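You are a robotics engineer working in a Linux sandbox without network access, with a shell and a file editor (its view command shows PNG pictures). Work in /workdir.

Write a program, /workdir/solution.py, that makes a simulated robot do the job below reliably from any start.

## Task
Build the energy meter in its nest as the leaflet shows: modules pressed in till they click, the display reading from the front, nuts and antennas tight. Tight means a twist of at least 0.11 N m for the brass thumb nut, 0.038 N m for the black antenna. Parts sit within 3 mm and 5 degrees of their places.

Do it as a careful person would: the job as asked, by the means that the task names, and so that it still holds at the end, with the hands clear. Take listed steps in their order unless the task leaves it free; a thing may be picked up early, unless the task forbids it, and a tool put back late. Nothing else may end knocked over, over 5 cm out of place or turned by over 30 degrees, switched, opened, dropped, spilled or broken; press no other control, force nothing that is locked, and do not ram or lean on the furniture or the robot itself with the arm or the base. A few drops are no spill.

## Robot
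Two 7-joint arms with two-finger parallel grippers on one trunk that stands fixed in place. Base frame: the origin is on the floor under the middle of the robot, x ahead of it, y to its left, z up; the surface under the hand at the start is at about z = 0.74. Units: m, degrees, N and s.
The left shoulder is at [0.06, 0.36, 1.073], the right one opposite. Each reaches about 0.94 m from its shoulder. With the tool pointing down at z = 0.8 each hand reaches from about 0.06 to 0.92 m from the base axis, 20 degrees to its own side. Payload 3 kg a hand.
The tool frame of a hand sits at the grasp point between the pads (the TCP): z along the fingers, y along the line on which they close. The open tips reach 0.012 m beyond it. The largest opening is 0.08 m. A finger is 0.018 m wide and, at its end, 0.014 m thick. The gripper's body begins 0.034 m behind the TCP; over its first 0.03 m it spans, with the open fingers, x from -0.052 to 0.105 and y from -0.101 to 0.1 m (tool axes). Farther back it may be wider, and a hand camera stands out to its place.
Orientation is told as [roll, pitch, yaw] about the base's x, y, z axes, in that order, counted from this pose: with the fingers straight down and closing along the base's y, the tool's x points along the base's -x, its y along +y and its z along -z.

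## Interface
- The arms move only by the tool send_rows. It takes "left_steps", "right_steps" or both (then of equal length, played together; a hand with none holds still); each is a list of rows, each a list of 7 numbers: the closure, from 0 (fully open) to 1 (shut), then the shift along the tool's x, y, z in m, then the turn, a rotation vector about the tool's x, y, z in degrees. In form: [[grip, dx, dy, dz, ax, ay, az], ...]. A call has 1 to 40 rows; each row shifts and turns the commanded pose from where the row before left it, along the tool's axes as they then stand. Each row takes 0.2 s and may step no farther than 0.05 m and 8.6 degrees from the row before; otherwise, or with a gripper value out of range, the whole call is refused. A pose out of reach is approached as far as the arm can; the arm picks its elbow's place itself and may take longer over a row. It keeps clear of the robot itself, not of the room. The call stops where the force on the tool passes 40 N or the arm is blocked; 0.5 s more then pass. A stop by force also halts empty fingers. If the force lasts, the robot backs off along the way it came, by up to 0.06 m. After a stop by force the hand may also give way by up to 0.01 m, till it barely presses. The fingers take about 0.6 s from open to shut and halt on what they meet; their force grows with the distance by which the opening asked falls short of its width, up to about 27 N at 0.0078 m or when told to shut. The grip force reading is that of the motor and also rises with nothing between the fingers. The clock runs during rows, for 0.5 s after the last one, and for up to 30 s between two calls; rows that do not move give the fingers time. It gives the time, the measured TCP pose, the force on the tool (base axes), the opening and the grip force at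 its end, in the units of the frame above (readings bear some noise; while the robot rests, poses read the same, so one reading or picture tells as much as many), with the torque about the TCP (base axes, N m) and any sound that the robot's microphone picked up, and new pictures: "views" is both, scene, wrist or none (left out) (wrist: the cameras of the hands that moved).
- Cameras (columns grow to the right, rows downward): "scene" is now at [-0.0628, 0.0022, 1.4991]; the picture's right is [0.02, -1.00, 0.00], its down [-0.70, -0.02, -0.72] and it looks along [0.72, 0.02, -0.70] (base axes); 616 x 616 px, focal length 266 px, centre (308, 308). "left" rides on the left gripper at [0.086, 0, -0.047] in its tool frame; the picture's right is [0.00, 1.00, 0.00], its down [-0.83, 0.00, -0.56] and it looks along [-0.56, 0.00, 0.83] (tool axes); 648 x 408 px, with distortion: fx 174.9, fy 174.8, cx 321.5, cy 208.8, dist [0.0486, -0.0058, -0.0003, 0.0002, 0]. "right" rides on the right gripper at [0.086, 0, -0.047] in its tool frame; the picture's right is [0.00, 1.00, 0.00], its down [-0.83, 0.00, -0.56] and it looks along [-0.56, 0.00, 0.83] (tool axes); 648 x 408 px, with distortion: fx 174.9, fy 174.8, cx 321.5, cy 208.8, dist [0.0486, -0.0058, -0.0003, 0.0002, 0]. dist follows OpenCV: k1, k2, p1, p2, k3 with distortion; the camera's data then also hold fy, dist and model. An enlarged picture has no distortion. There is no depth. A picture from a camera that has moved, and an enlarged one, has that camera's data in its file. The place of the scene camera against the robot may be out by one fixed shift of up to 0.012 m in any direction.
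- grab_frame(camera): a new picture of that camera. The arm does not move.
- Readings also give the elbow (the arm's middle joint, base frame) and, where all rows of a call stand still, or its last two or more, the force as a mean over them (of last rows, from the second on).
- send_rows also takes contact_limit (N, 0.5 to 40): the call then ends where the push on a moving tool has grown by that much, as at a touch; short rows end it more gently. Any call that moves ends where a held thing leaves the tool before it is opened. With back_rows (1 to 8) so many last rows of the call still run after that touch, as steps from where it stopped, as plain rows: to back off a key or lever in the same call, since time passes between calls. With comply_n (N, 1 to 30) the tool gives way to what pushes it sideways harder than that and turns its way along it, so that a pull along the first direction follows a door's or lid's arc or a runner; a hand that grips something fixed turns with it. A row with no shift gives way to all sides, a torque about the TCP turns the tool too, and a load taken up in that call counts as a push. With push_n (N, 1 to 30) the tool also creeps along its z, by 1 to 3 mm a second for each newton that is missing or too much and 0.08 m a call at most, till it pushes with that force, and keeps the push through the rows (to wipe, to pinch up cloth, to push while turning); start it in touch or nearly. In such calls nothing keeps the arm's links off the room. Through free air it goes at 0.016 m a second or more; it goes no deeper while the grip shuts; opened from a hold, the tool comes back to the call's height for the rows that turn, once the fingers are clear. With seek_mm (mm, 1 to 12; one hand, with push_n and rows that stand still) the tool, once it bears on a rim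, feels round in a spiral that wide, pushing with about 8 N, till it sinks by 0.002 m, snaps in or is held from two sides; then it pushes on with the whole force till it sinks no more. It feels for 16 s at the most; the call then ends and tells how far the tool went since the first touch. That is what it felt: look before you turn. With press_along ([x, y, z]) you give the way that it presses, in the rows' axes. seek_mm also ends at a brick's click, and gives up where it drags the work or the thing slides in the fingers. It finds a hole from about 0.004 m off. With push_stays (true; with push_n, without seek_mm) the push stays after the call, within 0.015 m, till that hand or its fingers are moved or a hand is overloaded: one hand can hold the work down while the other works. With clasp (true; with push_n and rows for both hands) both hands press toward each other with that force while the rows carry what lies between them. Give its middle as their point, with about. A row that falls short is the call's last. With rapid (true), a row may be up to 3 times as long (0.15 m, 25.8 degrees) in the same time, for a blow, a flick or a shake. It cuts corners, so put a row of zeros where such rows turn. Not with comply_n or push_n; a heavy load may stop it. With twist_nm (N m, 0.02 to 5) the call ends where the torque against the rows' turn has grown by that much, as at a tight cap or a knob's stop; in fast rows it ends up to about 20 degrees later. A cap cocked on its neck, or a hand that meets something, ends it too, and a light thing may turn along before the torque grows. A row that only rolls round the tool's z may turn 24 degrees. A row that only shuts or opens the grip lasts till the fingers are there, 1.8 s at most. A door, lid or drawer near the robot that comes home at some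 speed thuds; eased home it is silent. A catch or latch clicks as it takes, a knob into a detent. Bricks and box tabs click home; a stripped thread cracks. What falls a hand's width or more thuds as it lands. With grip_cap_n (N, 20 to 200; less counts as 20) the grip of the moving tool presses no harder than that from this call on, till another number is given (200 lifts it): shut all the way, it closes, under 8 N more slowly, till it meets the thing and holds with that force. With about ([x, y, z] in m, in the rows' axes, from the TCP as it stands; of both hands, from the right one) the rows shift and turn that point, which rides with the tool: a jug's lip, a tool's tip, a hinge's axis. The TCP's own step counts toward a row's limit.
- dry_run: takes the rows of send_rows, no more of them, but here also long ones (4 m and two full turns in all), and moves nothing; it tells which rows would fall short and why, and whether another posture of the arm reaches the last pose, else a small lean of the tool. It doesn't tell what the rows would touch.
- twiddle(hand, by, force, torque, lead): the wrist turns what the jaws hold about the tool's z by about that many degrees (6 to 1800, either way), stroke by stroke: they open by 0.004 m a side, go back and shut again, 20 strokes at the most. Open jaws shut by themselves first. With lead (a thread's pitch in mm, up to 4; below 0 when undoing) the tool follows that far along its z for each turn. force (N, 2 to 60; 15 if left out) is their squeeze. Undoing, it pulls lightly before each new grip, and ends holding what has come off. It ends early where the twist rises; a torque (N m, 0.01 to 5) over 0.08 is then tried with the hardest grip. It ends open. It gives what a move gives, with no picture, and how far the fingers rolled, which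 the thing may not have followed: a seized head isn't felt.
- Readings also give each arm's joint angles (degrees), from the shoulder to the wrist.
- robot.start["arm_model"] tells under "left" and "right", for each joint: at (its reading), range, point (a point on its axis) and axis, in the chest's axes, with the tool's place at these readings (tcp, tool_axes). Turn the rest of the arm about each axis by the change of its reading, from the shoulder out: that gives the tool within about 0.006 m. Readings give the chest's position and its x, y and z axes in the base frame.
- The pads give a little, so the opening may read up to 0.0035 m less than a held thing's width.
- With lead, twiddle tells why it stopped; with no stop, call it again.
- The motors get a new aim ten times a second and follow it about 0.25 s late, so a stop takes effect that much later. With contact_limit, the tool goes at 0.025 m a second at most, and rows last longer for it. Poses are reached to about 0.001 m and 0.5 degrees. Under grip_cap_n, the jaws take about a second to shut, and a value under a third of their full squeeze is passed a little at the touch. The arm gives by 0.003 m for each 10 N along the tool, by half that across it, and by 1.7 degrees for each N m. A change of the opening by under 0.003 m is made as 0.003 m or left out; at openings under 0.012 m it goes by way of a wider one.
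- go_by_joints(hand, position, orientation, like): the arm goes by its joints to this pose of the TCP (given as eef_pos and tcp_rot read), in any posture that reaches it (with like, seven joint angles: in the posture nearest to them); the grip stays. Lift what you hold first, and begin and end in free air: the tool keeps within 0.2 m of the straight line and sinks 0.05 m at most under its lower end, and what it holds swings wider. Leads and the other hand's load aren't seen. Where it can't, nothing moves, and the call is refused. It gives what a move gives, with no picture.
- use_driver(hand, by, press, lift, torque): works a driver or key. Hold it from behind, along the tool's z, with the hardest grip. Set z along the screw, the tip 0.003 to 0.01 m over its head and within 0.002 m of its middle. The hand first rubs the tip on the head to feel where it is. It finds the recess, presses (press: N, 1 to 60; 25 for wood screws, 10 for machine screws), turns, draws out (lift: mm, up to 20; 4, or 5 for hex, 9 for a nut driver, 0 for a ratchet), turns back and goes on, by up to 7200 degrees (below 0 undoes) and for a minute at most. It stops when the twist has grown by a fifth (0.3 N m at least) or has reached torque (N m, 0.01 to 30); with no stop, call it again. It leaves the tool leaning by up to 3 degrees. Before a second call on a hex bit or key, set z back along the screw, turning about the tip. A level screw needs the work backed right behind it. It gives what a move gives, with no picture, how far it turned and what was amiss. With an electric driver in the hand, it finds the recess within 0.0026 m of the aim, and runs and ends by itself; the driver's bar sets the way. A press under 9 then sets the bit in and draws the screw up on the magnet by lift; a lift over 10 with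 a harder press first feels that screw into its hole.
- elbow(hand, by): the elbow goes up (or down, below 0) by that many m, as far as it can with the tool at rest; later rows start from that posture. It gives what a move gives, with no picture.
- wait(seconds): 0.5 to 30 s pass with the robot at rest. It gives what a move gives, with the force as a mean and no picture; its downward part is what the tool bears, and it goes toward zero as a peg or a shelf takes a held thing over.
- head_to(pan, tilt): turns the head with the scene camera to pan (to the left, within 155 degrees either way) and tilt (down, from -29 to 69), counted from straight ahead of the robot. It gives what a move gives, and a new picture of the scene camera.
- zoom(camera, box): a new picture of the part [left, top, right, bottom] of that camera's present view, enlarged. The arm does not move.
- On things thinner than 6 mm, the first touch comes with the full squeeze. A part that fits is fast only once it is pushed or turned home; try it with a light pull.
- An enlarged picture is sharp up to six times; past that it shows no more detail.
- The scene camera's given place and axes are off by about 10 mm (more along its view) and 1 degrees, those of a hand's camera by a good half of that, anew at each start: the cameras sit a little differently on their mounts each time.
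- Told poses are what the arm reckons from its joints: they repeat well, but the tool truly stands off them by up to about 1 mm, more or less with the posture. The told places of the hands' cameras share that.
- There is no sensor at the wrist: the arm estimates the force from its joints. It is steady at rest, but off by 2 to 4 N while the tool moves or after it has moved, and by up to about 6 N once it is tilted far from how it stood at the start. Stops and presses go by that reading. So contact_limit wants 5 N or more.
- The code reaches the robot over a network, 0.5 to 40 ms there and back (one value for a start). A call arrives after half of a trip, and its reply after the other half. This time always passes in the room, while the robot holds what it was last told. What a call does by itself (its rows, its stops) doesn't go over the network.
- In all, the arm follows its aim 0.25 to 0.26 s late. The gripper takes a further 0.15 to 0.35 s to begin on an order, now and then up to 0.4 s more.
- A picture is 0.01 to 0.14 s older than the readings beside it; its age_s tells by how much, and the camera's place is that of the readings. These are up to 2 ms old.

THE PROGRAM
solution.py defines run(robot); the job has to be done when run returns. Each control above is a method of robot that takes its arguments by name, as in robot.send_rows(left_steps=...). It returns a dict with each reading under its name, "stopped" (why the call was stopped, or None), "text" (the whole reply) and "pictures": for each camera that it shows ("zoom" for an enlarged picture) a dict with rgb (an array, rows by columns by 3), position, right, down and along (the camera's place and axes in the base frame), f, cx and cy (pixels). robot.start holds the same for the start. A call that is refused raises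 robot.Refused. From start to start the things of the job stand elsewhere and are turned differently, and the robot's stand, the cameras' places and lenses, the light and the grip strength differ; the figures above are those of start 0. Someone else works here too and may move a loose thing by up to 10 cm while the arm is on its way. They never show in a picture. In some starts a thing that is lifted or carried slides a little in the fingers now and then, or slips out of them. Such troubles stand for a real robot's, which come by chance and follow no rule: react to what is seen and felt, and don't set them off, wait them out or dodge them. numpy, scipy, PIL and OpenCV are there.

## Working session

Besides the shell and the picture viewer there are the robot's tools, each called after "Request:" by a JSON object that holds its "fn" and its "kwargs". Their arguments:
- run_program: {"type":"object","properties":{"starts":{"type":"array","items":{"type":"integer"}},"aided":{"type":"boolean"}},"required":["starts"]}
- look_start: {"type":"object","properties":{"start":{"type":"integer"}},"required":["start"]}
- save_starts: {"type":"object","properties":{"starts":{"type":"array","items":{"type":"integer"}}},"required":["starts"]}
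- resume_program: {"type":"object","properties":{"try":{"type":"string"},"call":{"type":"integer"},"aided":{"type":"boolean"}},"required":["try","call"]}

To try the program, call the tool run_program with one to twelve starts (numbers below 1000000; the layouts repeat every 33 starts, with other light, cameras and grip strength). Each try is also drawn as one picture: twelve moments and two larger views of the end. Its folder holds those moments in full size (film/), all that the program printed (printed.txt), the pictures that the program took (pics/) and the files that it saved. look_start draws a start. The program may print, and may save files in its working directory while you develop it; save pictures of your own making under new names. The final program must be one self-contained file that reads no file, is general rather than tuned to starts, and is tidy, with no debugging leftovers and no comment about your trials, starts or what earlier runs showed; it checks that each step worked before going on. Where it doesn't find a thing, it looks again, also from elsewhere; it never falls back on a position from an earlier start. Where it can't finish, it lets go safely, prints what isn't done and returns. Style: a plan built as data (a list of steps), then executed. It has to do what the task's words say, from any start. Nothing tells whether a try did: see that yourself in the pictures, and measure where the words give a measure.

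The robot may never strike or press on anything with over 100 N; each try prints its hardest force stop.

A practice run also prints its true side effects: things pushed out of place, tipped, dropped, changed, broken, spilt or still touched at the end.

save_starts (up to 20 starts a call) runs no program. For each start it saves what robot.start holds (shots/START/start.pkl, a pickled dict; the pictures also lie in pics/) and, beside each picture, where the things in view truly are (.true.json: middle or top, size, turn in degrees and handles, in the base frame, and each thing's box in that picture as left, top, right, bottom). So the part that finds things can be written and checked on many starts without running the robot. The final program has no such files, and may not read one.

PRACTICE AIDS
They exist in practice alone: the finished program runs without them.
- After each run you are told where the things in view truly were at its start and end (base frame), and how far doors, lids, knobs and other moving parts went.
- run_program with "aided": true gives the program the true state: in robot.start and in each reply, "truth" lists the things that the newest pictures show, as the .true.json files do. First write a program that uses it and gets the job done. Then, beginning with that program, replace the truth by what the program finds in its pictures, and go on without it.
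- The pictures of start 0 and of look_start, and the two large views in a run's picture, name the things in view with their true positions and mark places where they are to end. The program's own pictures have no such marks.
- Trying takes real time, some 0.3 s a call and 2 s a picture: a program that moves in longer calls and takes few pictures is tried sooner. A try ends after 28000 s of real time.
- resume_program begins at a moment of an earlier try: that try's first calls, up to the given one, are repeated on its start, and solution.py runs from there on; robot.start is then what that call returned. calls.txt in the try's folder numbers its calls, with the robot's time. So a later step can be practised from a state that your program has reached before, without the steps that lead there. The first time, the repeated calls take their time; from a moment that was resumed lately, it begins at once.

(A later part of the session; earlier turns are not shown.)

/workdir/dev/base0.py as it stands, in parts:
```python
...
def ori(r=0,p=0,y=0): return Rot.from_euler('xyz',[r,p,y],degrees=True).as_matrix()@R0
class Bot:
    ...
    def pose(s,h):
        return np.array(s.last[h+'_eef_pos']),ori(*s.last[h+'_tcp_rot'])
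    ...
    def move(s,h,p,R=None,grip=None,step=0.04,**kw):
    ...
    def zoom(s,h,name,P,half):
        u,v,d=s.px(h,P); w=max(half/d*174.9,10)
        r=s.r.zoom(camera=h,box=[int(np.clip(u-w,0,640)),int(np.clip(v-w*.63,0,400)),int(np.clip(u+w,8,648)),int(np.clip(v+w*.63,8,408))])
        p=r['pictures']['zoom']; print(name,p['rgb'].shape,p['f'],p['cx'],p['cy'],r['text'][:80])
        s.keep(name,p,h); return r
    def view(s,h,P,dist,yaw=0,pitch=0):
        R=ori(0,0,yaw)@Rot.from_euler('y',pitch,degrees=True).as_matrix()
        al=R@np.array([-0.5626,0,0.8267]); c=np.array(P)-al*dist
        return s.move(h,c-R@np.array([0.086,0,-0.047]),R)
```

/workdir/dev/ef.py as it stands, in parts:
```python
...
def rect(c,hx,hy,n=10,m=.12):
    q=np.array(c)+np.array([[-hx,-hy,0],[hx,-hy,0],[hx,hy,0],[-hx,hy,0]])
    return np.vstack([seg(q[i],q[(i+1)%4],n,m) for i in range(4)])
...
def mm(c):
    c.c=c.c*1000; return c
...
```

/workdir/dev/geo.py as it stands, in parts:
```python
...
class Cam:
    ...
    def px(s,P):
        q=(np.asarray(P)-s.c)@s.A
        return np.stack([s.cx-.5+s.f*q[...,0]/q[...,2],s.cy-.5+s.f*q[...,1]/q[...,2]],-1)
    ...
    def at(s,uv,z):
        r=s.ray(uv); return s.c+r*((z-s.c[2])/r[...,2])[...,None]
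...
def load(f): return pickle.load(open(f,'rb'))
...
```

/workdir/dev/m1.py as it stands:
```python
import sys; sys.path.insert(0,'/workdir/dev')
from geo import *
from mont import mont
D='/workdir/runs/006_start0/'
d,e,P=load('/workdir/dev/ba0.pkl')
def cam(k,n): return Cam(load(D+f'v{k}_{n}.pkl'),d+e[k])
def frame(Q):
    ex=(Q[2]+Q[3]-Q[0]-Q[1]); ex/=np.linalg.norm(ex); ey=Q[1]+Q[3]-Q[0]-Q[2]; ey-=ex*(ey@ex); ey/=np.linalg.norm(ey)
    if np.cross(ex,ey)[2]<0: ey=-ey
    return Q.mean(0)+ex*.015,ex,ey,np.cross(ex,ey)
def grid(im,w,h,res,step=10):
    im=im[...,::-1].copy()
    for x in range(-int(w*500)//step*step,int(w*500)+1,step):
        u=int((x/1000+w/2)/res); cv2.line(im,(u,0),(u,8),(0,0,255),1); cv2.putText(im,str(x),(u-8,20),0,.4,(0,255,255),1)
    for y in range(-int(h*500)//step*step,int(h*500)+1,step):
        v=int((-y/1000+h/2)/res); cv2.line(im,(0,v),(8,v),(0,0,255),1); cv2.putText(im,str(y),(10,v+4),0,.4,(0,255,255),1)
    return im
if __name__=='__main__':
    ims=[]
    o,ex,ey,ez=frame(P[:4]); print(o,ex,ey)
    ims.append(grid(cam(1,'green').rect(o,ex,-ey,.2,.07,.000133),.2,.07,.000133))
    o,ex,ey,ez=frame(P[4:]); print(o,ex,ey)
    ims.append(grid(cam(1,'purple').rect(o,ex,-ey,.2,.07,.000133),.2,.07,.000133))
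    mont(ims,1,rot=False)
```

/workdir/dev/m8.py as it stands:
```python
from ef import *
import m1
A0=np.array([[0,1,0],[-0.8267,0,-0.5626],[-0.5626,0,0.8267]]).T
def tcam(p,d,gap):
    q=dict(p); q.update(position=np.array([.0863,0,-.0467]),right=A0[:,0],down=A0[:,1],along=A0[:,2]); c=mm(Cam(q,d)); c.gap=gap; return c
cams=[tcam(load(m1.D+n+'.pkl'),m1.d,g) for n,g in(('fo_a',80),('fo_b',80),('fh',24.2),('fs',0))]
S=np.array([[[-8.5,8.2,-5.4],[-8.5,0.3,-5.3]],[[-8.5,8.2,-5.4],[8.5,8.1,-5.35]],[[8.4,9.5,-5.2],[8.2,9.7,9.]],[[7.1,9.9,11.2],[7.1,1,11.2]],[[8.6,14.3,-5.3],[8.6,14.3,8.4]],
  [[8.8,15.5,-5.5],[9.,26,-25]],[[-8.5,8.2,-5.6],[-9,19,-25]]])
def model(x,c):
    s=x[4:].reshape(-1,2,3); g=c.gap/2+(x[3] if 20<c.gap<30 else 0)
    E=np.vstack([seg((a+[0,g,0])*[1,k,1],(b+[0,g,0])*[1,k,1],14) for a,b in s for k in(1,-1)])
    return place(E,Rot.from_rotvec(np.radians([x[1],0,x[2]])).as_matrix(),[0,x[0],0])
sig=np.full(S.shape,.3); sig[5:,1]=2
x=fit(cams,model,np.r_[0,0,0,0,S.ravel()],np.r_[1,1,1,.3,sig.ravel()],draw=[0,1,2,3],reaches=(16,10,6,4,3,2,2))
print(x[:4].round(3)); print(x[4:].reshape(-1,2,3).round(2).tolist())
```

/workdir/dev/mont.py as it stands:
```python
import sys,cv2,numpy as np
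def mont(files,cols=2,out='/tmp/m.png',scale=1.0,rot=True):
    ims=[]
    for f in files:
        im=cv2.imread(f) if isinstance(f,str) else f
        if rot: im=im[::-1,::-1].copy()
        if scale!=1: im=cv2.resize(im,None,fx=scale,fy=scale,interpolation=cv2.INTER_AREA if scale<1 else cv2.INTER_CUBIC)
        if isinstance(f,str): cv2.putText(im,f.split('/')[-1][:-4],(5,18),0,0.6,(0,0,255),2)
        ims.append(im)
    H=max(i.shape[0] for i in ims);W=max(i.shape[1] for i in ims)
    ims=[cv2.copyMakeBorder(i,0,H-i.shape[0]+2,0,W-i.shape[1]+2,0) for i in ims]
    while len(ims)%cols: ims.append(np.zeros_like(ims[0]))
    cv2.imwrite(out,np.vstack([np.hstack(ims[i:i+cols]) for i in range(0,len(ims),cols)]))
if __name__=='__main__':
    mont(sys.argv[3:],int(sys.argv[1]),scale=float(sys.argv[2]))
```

View /tmp/m.png

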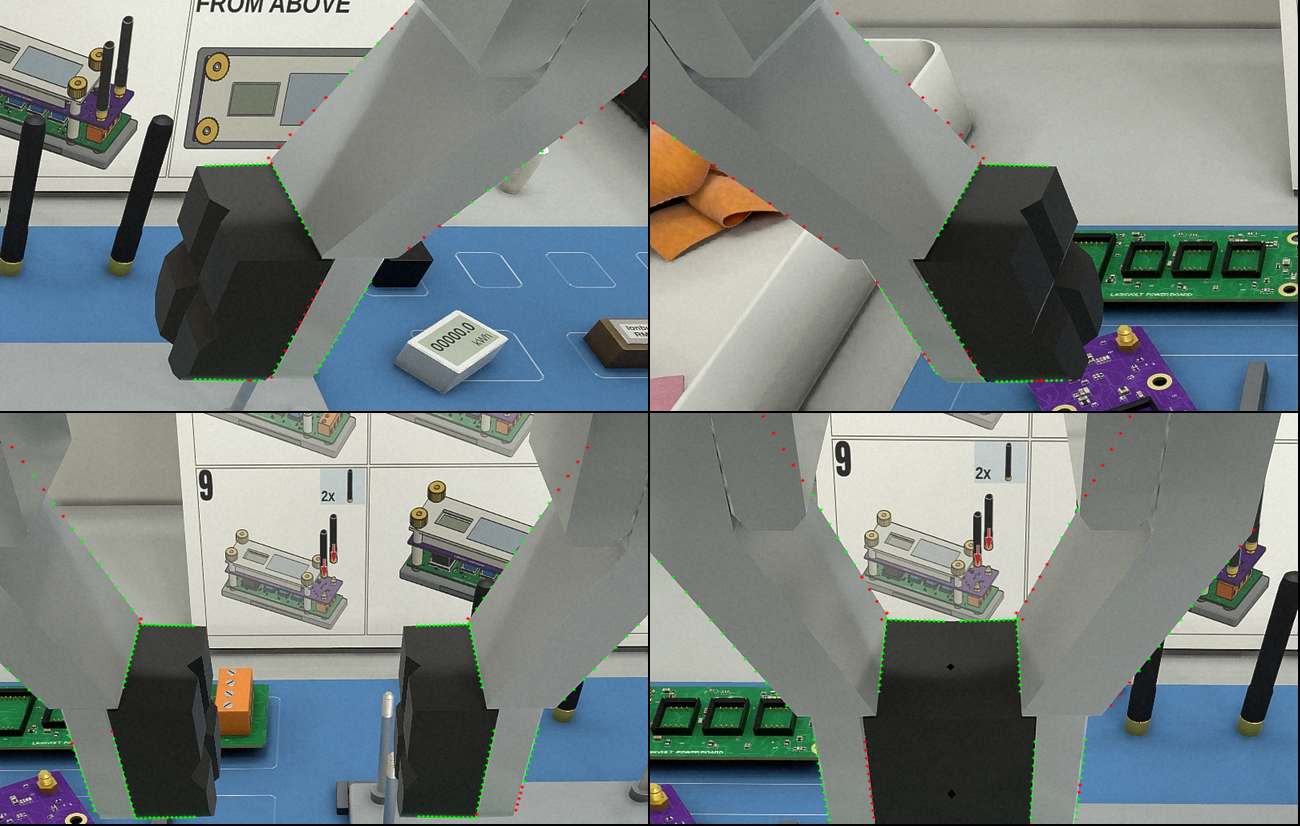

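```bash
cd /workdir/dev; sed -i 's|g=c.gap/2+(x\[3\] if 20<c.gap<30 else 0)|g=c.gap/2+(x[3] if c.gap<1 else 0)|; s|np.r_\[0,0,0,0,S.ravel()\],np.r_\[1,1,1,.3,|np.r_[0,0,0,-1.2,S.ravel()],np.r_[1,1,1,1,|; s|\[9.,26,-25\]|[9.,24.3,-20]|; s|\[-9,19,-25\]|[-9,17,-20]|' m8.py; python3 m8.py
```

```text
n 535 med 0.15 inl 0.95
[-0.09   0.01   0.009 -1.145]
[[[-8.59, 8.2, -5.52], [-8.54, 0.3, -5.33]], [[-8.5, 8.1, -5.7], [8.5, 8.09, -5.67]], [[8.67, 9.5, -5.2], [8.69, 9.55, 9.0]], [[7.19, 9.9, 11.29], [7.08, 1.0, 11.16]], [[8.7, 14.49, -5.3], [8.44, 14.48, 8.4]], [[8.72, 15.69, -5.4], [10.08, 24.04, -20.05]], [[-9.12, 8.04, -5.64], [-10.33, 16.45, -20.21]]]
```

View /tmp/m.png

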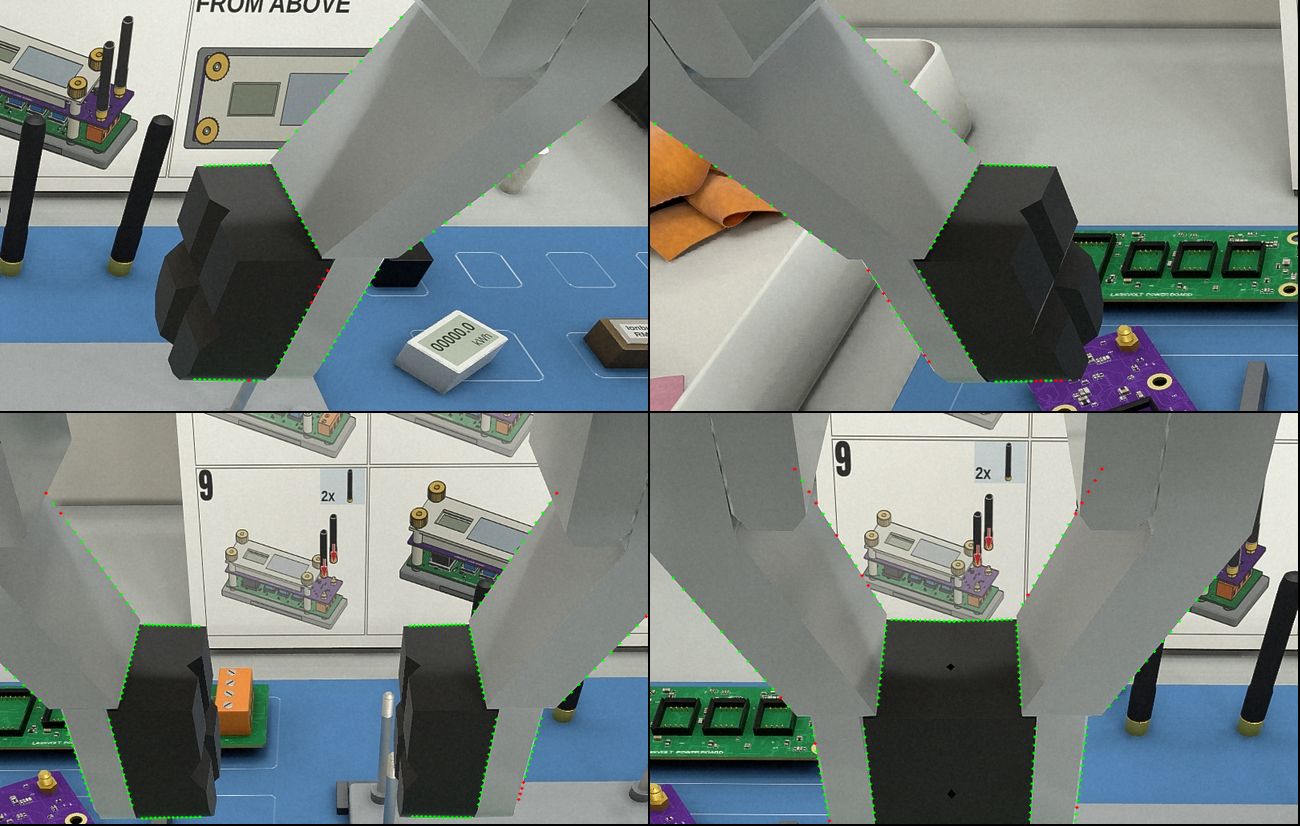

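```bash
cd /workdir
cat dev/base0.py > solution.py; cat >> solution.py <<'EOF'
import sys
def run(robot):
    sys.stdout=open('log.txt','w')
    b=Bot(robot); h='left'
    b.move('right',[0.45,-0.5,1.1],ori())
    R=ori(0,0,-90); stud=np.array([0.6238,-0.0606,0.8138])
    b.move(h,[0.55,-0.06,0.9],R,grip=0.9)
    def probe(x,y,z0,z1):
        p=stud-R@np.array([x,y,0])/1000
        b.move(h,[*b.pose(h)[0][:2],0.85],R); b.move(h,[p[0],p[1],0.85],R); b.move(h,[p[0],p[1],stud[2]-z0/1000],R)
        b.last=robot.wait(seconds=.5); f0=np.array(b.last[h+'_contact_force'])
        n=z1-z0
        b.last=robot.send_rows(left_steps=[[.9,0,0,.001,0,0,0]]*n,contact_limit=5)
        st=b.last['stopped']; q=b.pose(h)[0]
        print('PROBE',x,y,np.round(R.T@(stud-q)*1000,1),np.round(np.array(b.last[h+'_contact_force'])-f0,1),st,flush=True)
        return b.last
    r=probe(0,80,28,42); print(r['text'])
    for x,y in[(0,94),(0,98),(0,101),(12,96),(18,92)]: probe(x,y,28,56)
    for x,y in[(16,40),(20,40),(24,40)]: probe(x,y,28,56)
    for x,y in[(-42,0),(-42,-19),(-42,-22),(-54,0)]: probe(x,y,30,52)
    for x,y in[(60,0),(80,0),(90,0),(100,0),(90,-14),(90,-18)]: probe(x,y,30,52)
    b.move(h,[*b.pose(h)[0][:2],0.9],R)
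    # pictures of the right hand from the calibrated left camera
    b.move(h,[0.5,0.3,1.0],R,grip=0)
    b.move('right',[0.5,-0.1,1.0],ori(),grip=0.75)
    b.view(h,[0.47,-0.1,1.05],0.3,-90,-50); b.last=robot.wait(seconds=.5); print(b.pose('right')); b.zoom(h,'side',[0.47,-0.1,1.05],0.13)
    pickle.dump(b.pose('right'),open('rp.pkl','wb'))
    b.move('right',[0.45,-0.5,1.1],ori())
    b.view(h,[0.85,0.0,0.85],0.4,-30,-20); b.last=robot.wait(seconds=.5); b.zoom(h,'leaf1',[0.85,-0.05,0.85],0.4)
    b.view(h,[0.85,0.15,0.85],0.4,0,-20); b.last=robot.wait(seconds=.5); b.zoom(h,'leaf2',[0.85,0.0,0.85],0.4)
    sys.stdout.flush()
EOF
```

```text
(no output)
```

Request:
{"fn": "run_program", "kwargs": {"starts": [0]}}

```text
start 0: the program ran to its end; ended at 176 s after 110 calls; force stops 0; side effects: none; picture: runs/007_start0/film.png
truly, at the start (base frame, m): green power board middle [0.735, 0.22, 0.765], turned -90.0 degrees; purple logic board middle [0.599, 0.212, 0.76], turned 33.0 degrees; white meter cover middle [0.505, 0.0, 0.753], turned 59.0 degrees; cream spacer middle [0.473, -0.211, 0.752], turned -94.0 degrees; cream spacer middle [0.835, -0.285, 0.752], turned 55.0 degrees; cream spacer middle [0.674, -0.352, 0.76], turned -150.0 degrees; cream spacer middle [0.714, -0.331, 0.76], turned -146.0 degrees; black supply module middle [0.747, -0.175, 0.756], turned -90.0 degrees; blue transformer middle [0.781, 0.034, 0.755], turned 16.0 degrees; blue transformer middle [0.545, -0.375, 0.749], turned -119.0 degrees; blue transformer middle [0.635, -0.286, 0.755], turned 115.0 degrees; display module middle [0.674, -0.176, 0.754], turned -54.0 degrees; brown radio module middle [0.68, -0.265, 0.754], turned -90.0 degrees; brass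 thumb nut middle [0.56, -0.165, 0.754], turned -90.0 degrees; brass thumb nut middle [0.56, -0.217, 0.754], turned -90.0 degrees; brass thumb nut middle [0.56, -0.269, 0.754], turned -90.0 degrees
truly, at the end (base frame, m): green power board middle [0.735, 0.22, 0.765], turned -90.0 degrees; purple logic board middle [0.599, 0.212, 0.76], turned 33.0 degrees; white meter cover middle [0.505, 0.0, 0.753], turned 59.0 degrees; cream spacer middle [0.473, -0.211, 0.752], turned -94.0 degrees; cream spacer middle [0.835, -0.285, 0.752], turned 55.0 degrees; cream spacer middle [0.674, -0.352, 0.76], turned -150.0 degrees; cream spacer middle [0.714, -0.331, 0.76], turned -146.0 degrees; black supply module middle [0.747, -0.175, 0.756], turned -90.0 degrees; blue transformer middle [0.781, 0.034, 0.755], turned 16.0 degrees; blue transformer middle [0.545, -0.375, 0.749], turned -119.0 degrees; blue transformer middle [0.635, -0.286, 0.755], turned 115.0 degrees; display module middle [0.674, -0.176, 0.754], turned -54.0 degrees; brown radio module middle [0.68, -0.265, 0.754], turned -90.0 degrees; brass thumb nut middle [0.56, -0.165, 0.754], turned -90.0 degrees; brass thumb nut middle [0.56, -0.217, 0.754], turned -90.0 degrees; brass thumb nut middle [0.56, -0.269, 0.754], turned -90.0 degrees
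```

```bash
cd /workdir/runs/007_start0; grep -v -E "^move|^right_|^chest|elbow" log.txt; python3 ../../dev/mont.py 2 1 side.png leaf1.png leaf2.png
```

```text
PROBE 0 80 [  0.4  79.9 -34.7] [ 0.2 -1.9  0.7] stopped in row 11 (left hand): the force on the tool changed by as much as was asked; the commanded pose now lies on the row's line, as far along as the tool got
clock: 10.9
left_eef_pos: [0.5439, -0.061, 0.7791]
left_tcp_rot: [0.5, -0.2, -90.2]
left_contact_force: [-0.1, -1.1, -0.3]
left_ft_torque: [0.05, 0.1, 0.03]
left_finger_gap: 0.009
left_grasp_force: 0.1
left_joint angles: [25.4, 42.4, 16.1, 104.7, -19.2, 35.0, -36.9]
left joints allow a turn about the tool's z of: [190.0, -200.0]
head pan, tilt: [1.2, 44.3]
stopped in row 11 (left hand): the force on the tool changed by as much as was asked; the commanded pose now lies on the row's line, as far along as the tool got
PROBE 0 94 [  0.1  93.7 -34.6] [-0.1 -1.1  2.3] stopped in row 9 (left hand): the force on the tool changed by as much as was asked; the commanded pose now lies on the row's line, as far along as the tool got
PROBE 0 98 [  0.2  98.1 -40.9] [-0.7 -0.2 -0.4] stopped in row 18 (left hand): the force on the tool changed by as much as was asked; the commanded pose now lies on the row's line, as far along as the tool got
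PROBE 0 101 [ -0.2 100.9 -41.9] [0.6 1.4 1.1] stopped in row 16 (left hand): the force on the tool changed by as much as was asked; the commanded pose now lies on the row's line, as far along as the tool got
PROBE 12 96 [ 12.5  94.4 -35.3] [-0.2  0.5 -0.1] stopped in row 10 (left hand): the force on the tool changed by as much as was asked; the commanded pose now lies on the row's line, as far along as the tool got
PROBE 18 92 [ 18.4  92.7 -42.1] [-0.7 -1.8  1.6] stopped in row 18 (left hand): the force on the tool changed by as much as was asked; the commanded pose now lies on the row's line, as far along as the tool got
PROBE 16 40 [ 16.2  39.3 -35.6] [-0.2 -0.2  0.3] stopped in row 12 (left hand): the force on the tool changed by as much as was asked; the commanded pose now lies on the row's line, as far along as the tool got
PROBE 20 40 [ 21.2  40.9 -53.6] [ 0.6 -2.5 -0.7] stopped in row 28 (left hand): the force on the tool changed by as much as was asked; the commanded pose now lies on the row's line, as far along as the tool got
PROBE 24 40 [ 24.3  40.3 -53.8] [-0.9  1.2  1.6] stopped in row 28 (left hand): the force on the tool changed by as much as was asked; the commanded pose now lies on the row's line, as far along as the tool got
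PROBE -42 0 [-42.7  -0.5 -44.9] [-0.6 -0.2  0.2] stopped in row 19 (left hand): the force on the tool changed by as much as was asked; the commanded pose now lies on the row's line, as far along as the tool got
PROBE -42 -19 [-43.4 -19.4 -44.8] [-1.1 -1.   0.7] stopped in row 18 (left hand): the force on the tool changed by as much as was asked; the commanded pose now lies on the row's line, as far along as the tool got
PROBE -42 -22 [-41.6 -22.2 -44.9] [-2.4  0.8  0. ] stopped in row 18 (left hand): the force on the tool changed by as much as was asked; the commanded pose now lies on the row's line, as far along as the tool got
PROBE -54 0 [-52.9   0.1 -44.9] [2.  0.2 1.8] stopped in row 18 (left hand): the force on the tool changed by as much as was asked; the commanded pose now lies on the row's line, as far along as the tool got
PROBE 60 0 [ 60.6  -0.5 -48.8] [-1.   0.7  0.6] stopped in row 22 (left hand): the force on the tool changed by as much as was asked; the commanded pose now lies on the row's line, as far along as the tool got
PROBE 80 0 [ 79.7  -0.1 -51.9] [ 2.   0.6 -0.3] None
PROBE 90 0 [ 90.8   0.4 -51. ] [-0.4  0.1  2.2] stopped in row 22 (left hand): the force on the tool changed by as much as was asked; the commanded pose now lies on the row's line, as far along as the tool got
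PROBE 100 0 [101.1   0.  -44.8] [-0.6  0.9  0.6] stopped in row 18 (left hand): the force on the tool changed by as much as was asked; the commanded pose now lies on the row's line, as far along as the tool got
PROBE 90 -14 [ 89.8 -14.6 -52.3] [0.3 0.1 1.7] None
PROBE 90 -18 [ 89.4 -17.9 -52.2] [1.6 1.9 0.5] None
(array([ 0.5002, -0.0997,  1.0006]), array([[-9.99998477e-01, -6.09233293e-06, -1.74531773e-03],
       [ 0.00000000e+00,  9.99993908e-01, -3.49065142e-03],
       [ 1.74532837e-03, -3.49064610e-03, -9.99992385e-01]]))
side (411, 648, 3) 756.9 328.2 206.4 4.33 times; it has an f, cx and cy of its own
leaf1 (411, 648, 3) 347.6 355.6 193.3 1.99 times; it has an f, cx and cy of its own
leaf2 (411, 648, 3) 333.9 436.1 206.6 1.91 times; it has an f, cx and cy of its own
```

View /tmp/m.png

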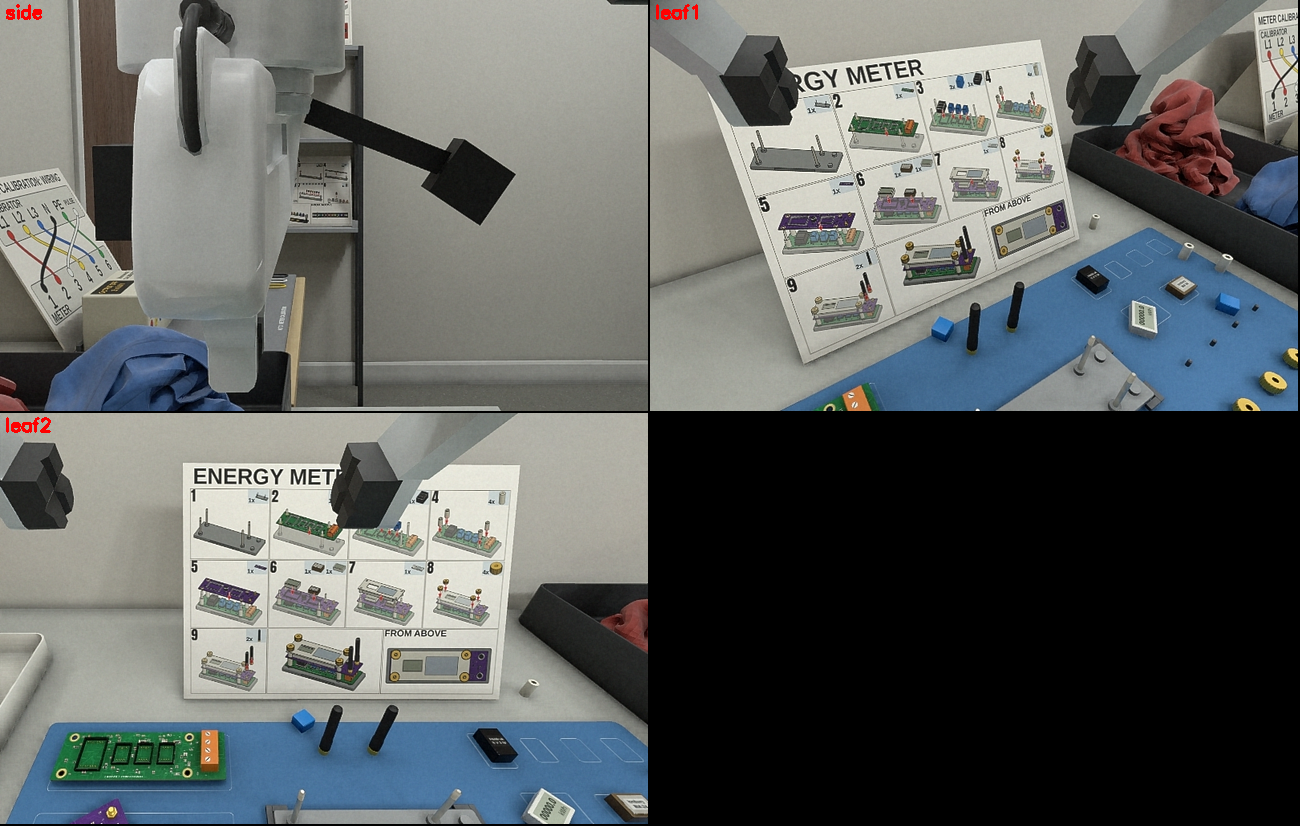

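```bash
cd /workdir/dev
python3 - <<'EOF'
from ef import *
import m1
D='/workdir/runs/007_start0/'
c1=mm(Cam(load(D+'leaf1.pkl'),m1.d)); c2=mm(Cam(load(D+'leaf2.pkl'),m1.d))
un=lambda p:np.array([647-p[0],410-p[1]],float)
for n,a,b in[('TR',(391,40),(520,52)),('BL',(155,362),(184,285)),('BR',(429,240),(499,285)),('binTop',(424,143),(539,172)),('binBot',(418,178),(521,206))]:
    s=least_squares(lambda x:np.r_[c1.px(x)-un(a),c2.px(x)-un(b)],[850,0,800.]); print(n,s.x.round(0),s.fun.round(1))
print('TL',c2.at(un((183,50)),1037).round(0))
for n,p in[('matFL',(52,310)),('matFR',(618,310))]: print(n,c2.at(un(p),748).round(0))
# bins and table from the scene camera of start 0
p=load('/workdir/shots/0/start.pkl')['pictures']['right']
ims=[]
for s in (0,13,7):
  for h in('scene',):
    p=load(f'/workdir/shots/{s}/start.pkl')['pictures'][h]; c=Cam(p)
    ims.append(m1.grid(c.rect([.6,0,.745],[0,-1,0],[-1,0,0],1.5,.9,.002),1.5,.9,.002,100))
mont(ims,2,rot=False)
EOF
```

```text
TR [ 956. -227. 1008.] [-0.   0.3  0.  -0.2]
BL [826. 178. 743.] [ 0.4 -0.3 -0.7  0.2]
BR [ 815. -230.  754.] [-0.6  1.3  0.7 -0.9]
binTop [ 944. -334.  845.] [-1.2  4.   1.4 -2.9]
binBot [ 935. -330.  786.] [-2.4  6.6  2.8 -4.8]
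TL [ 806.  167. 1037.]
matFL [783. 337. 748.]
matFR [ 781. -359.  748.]
```

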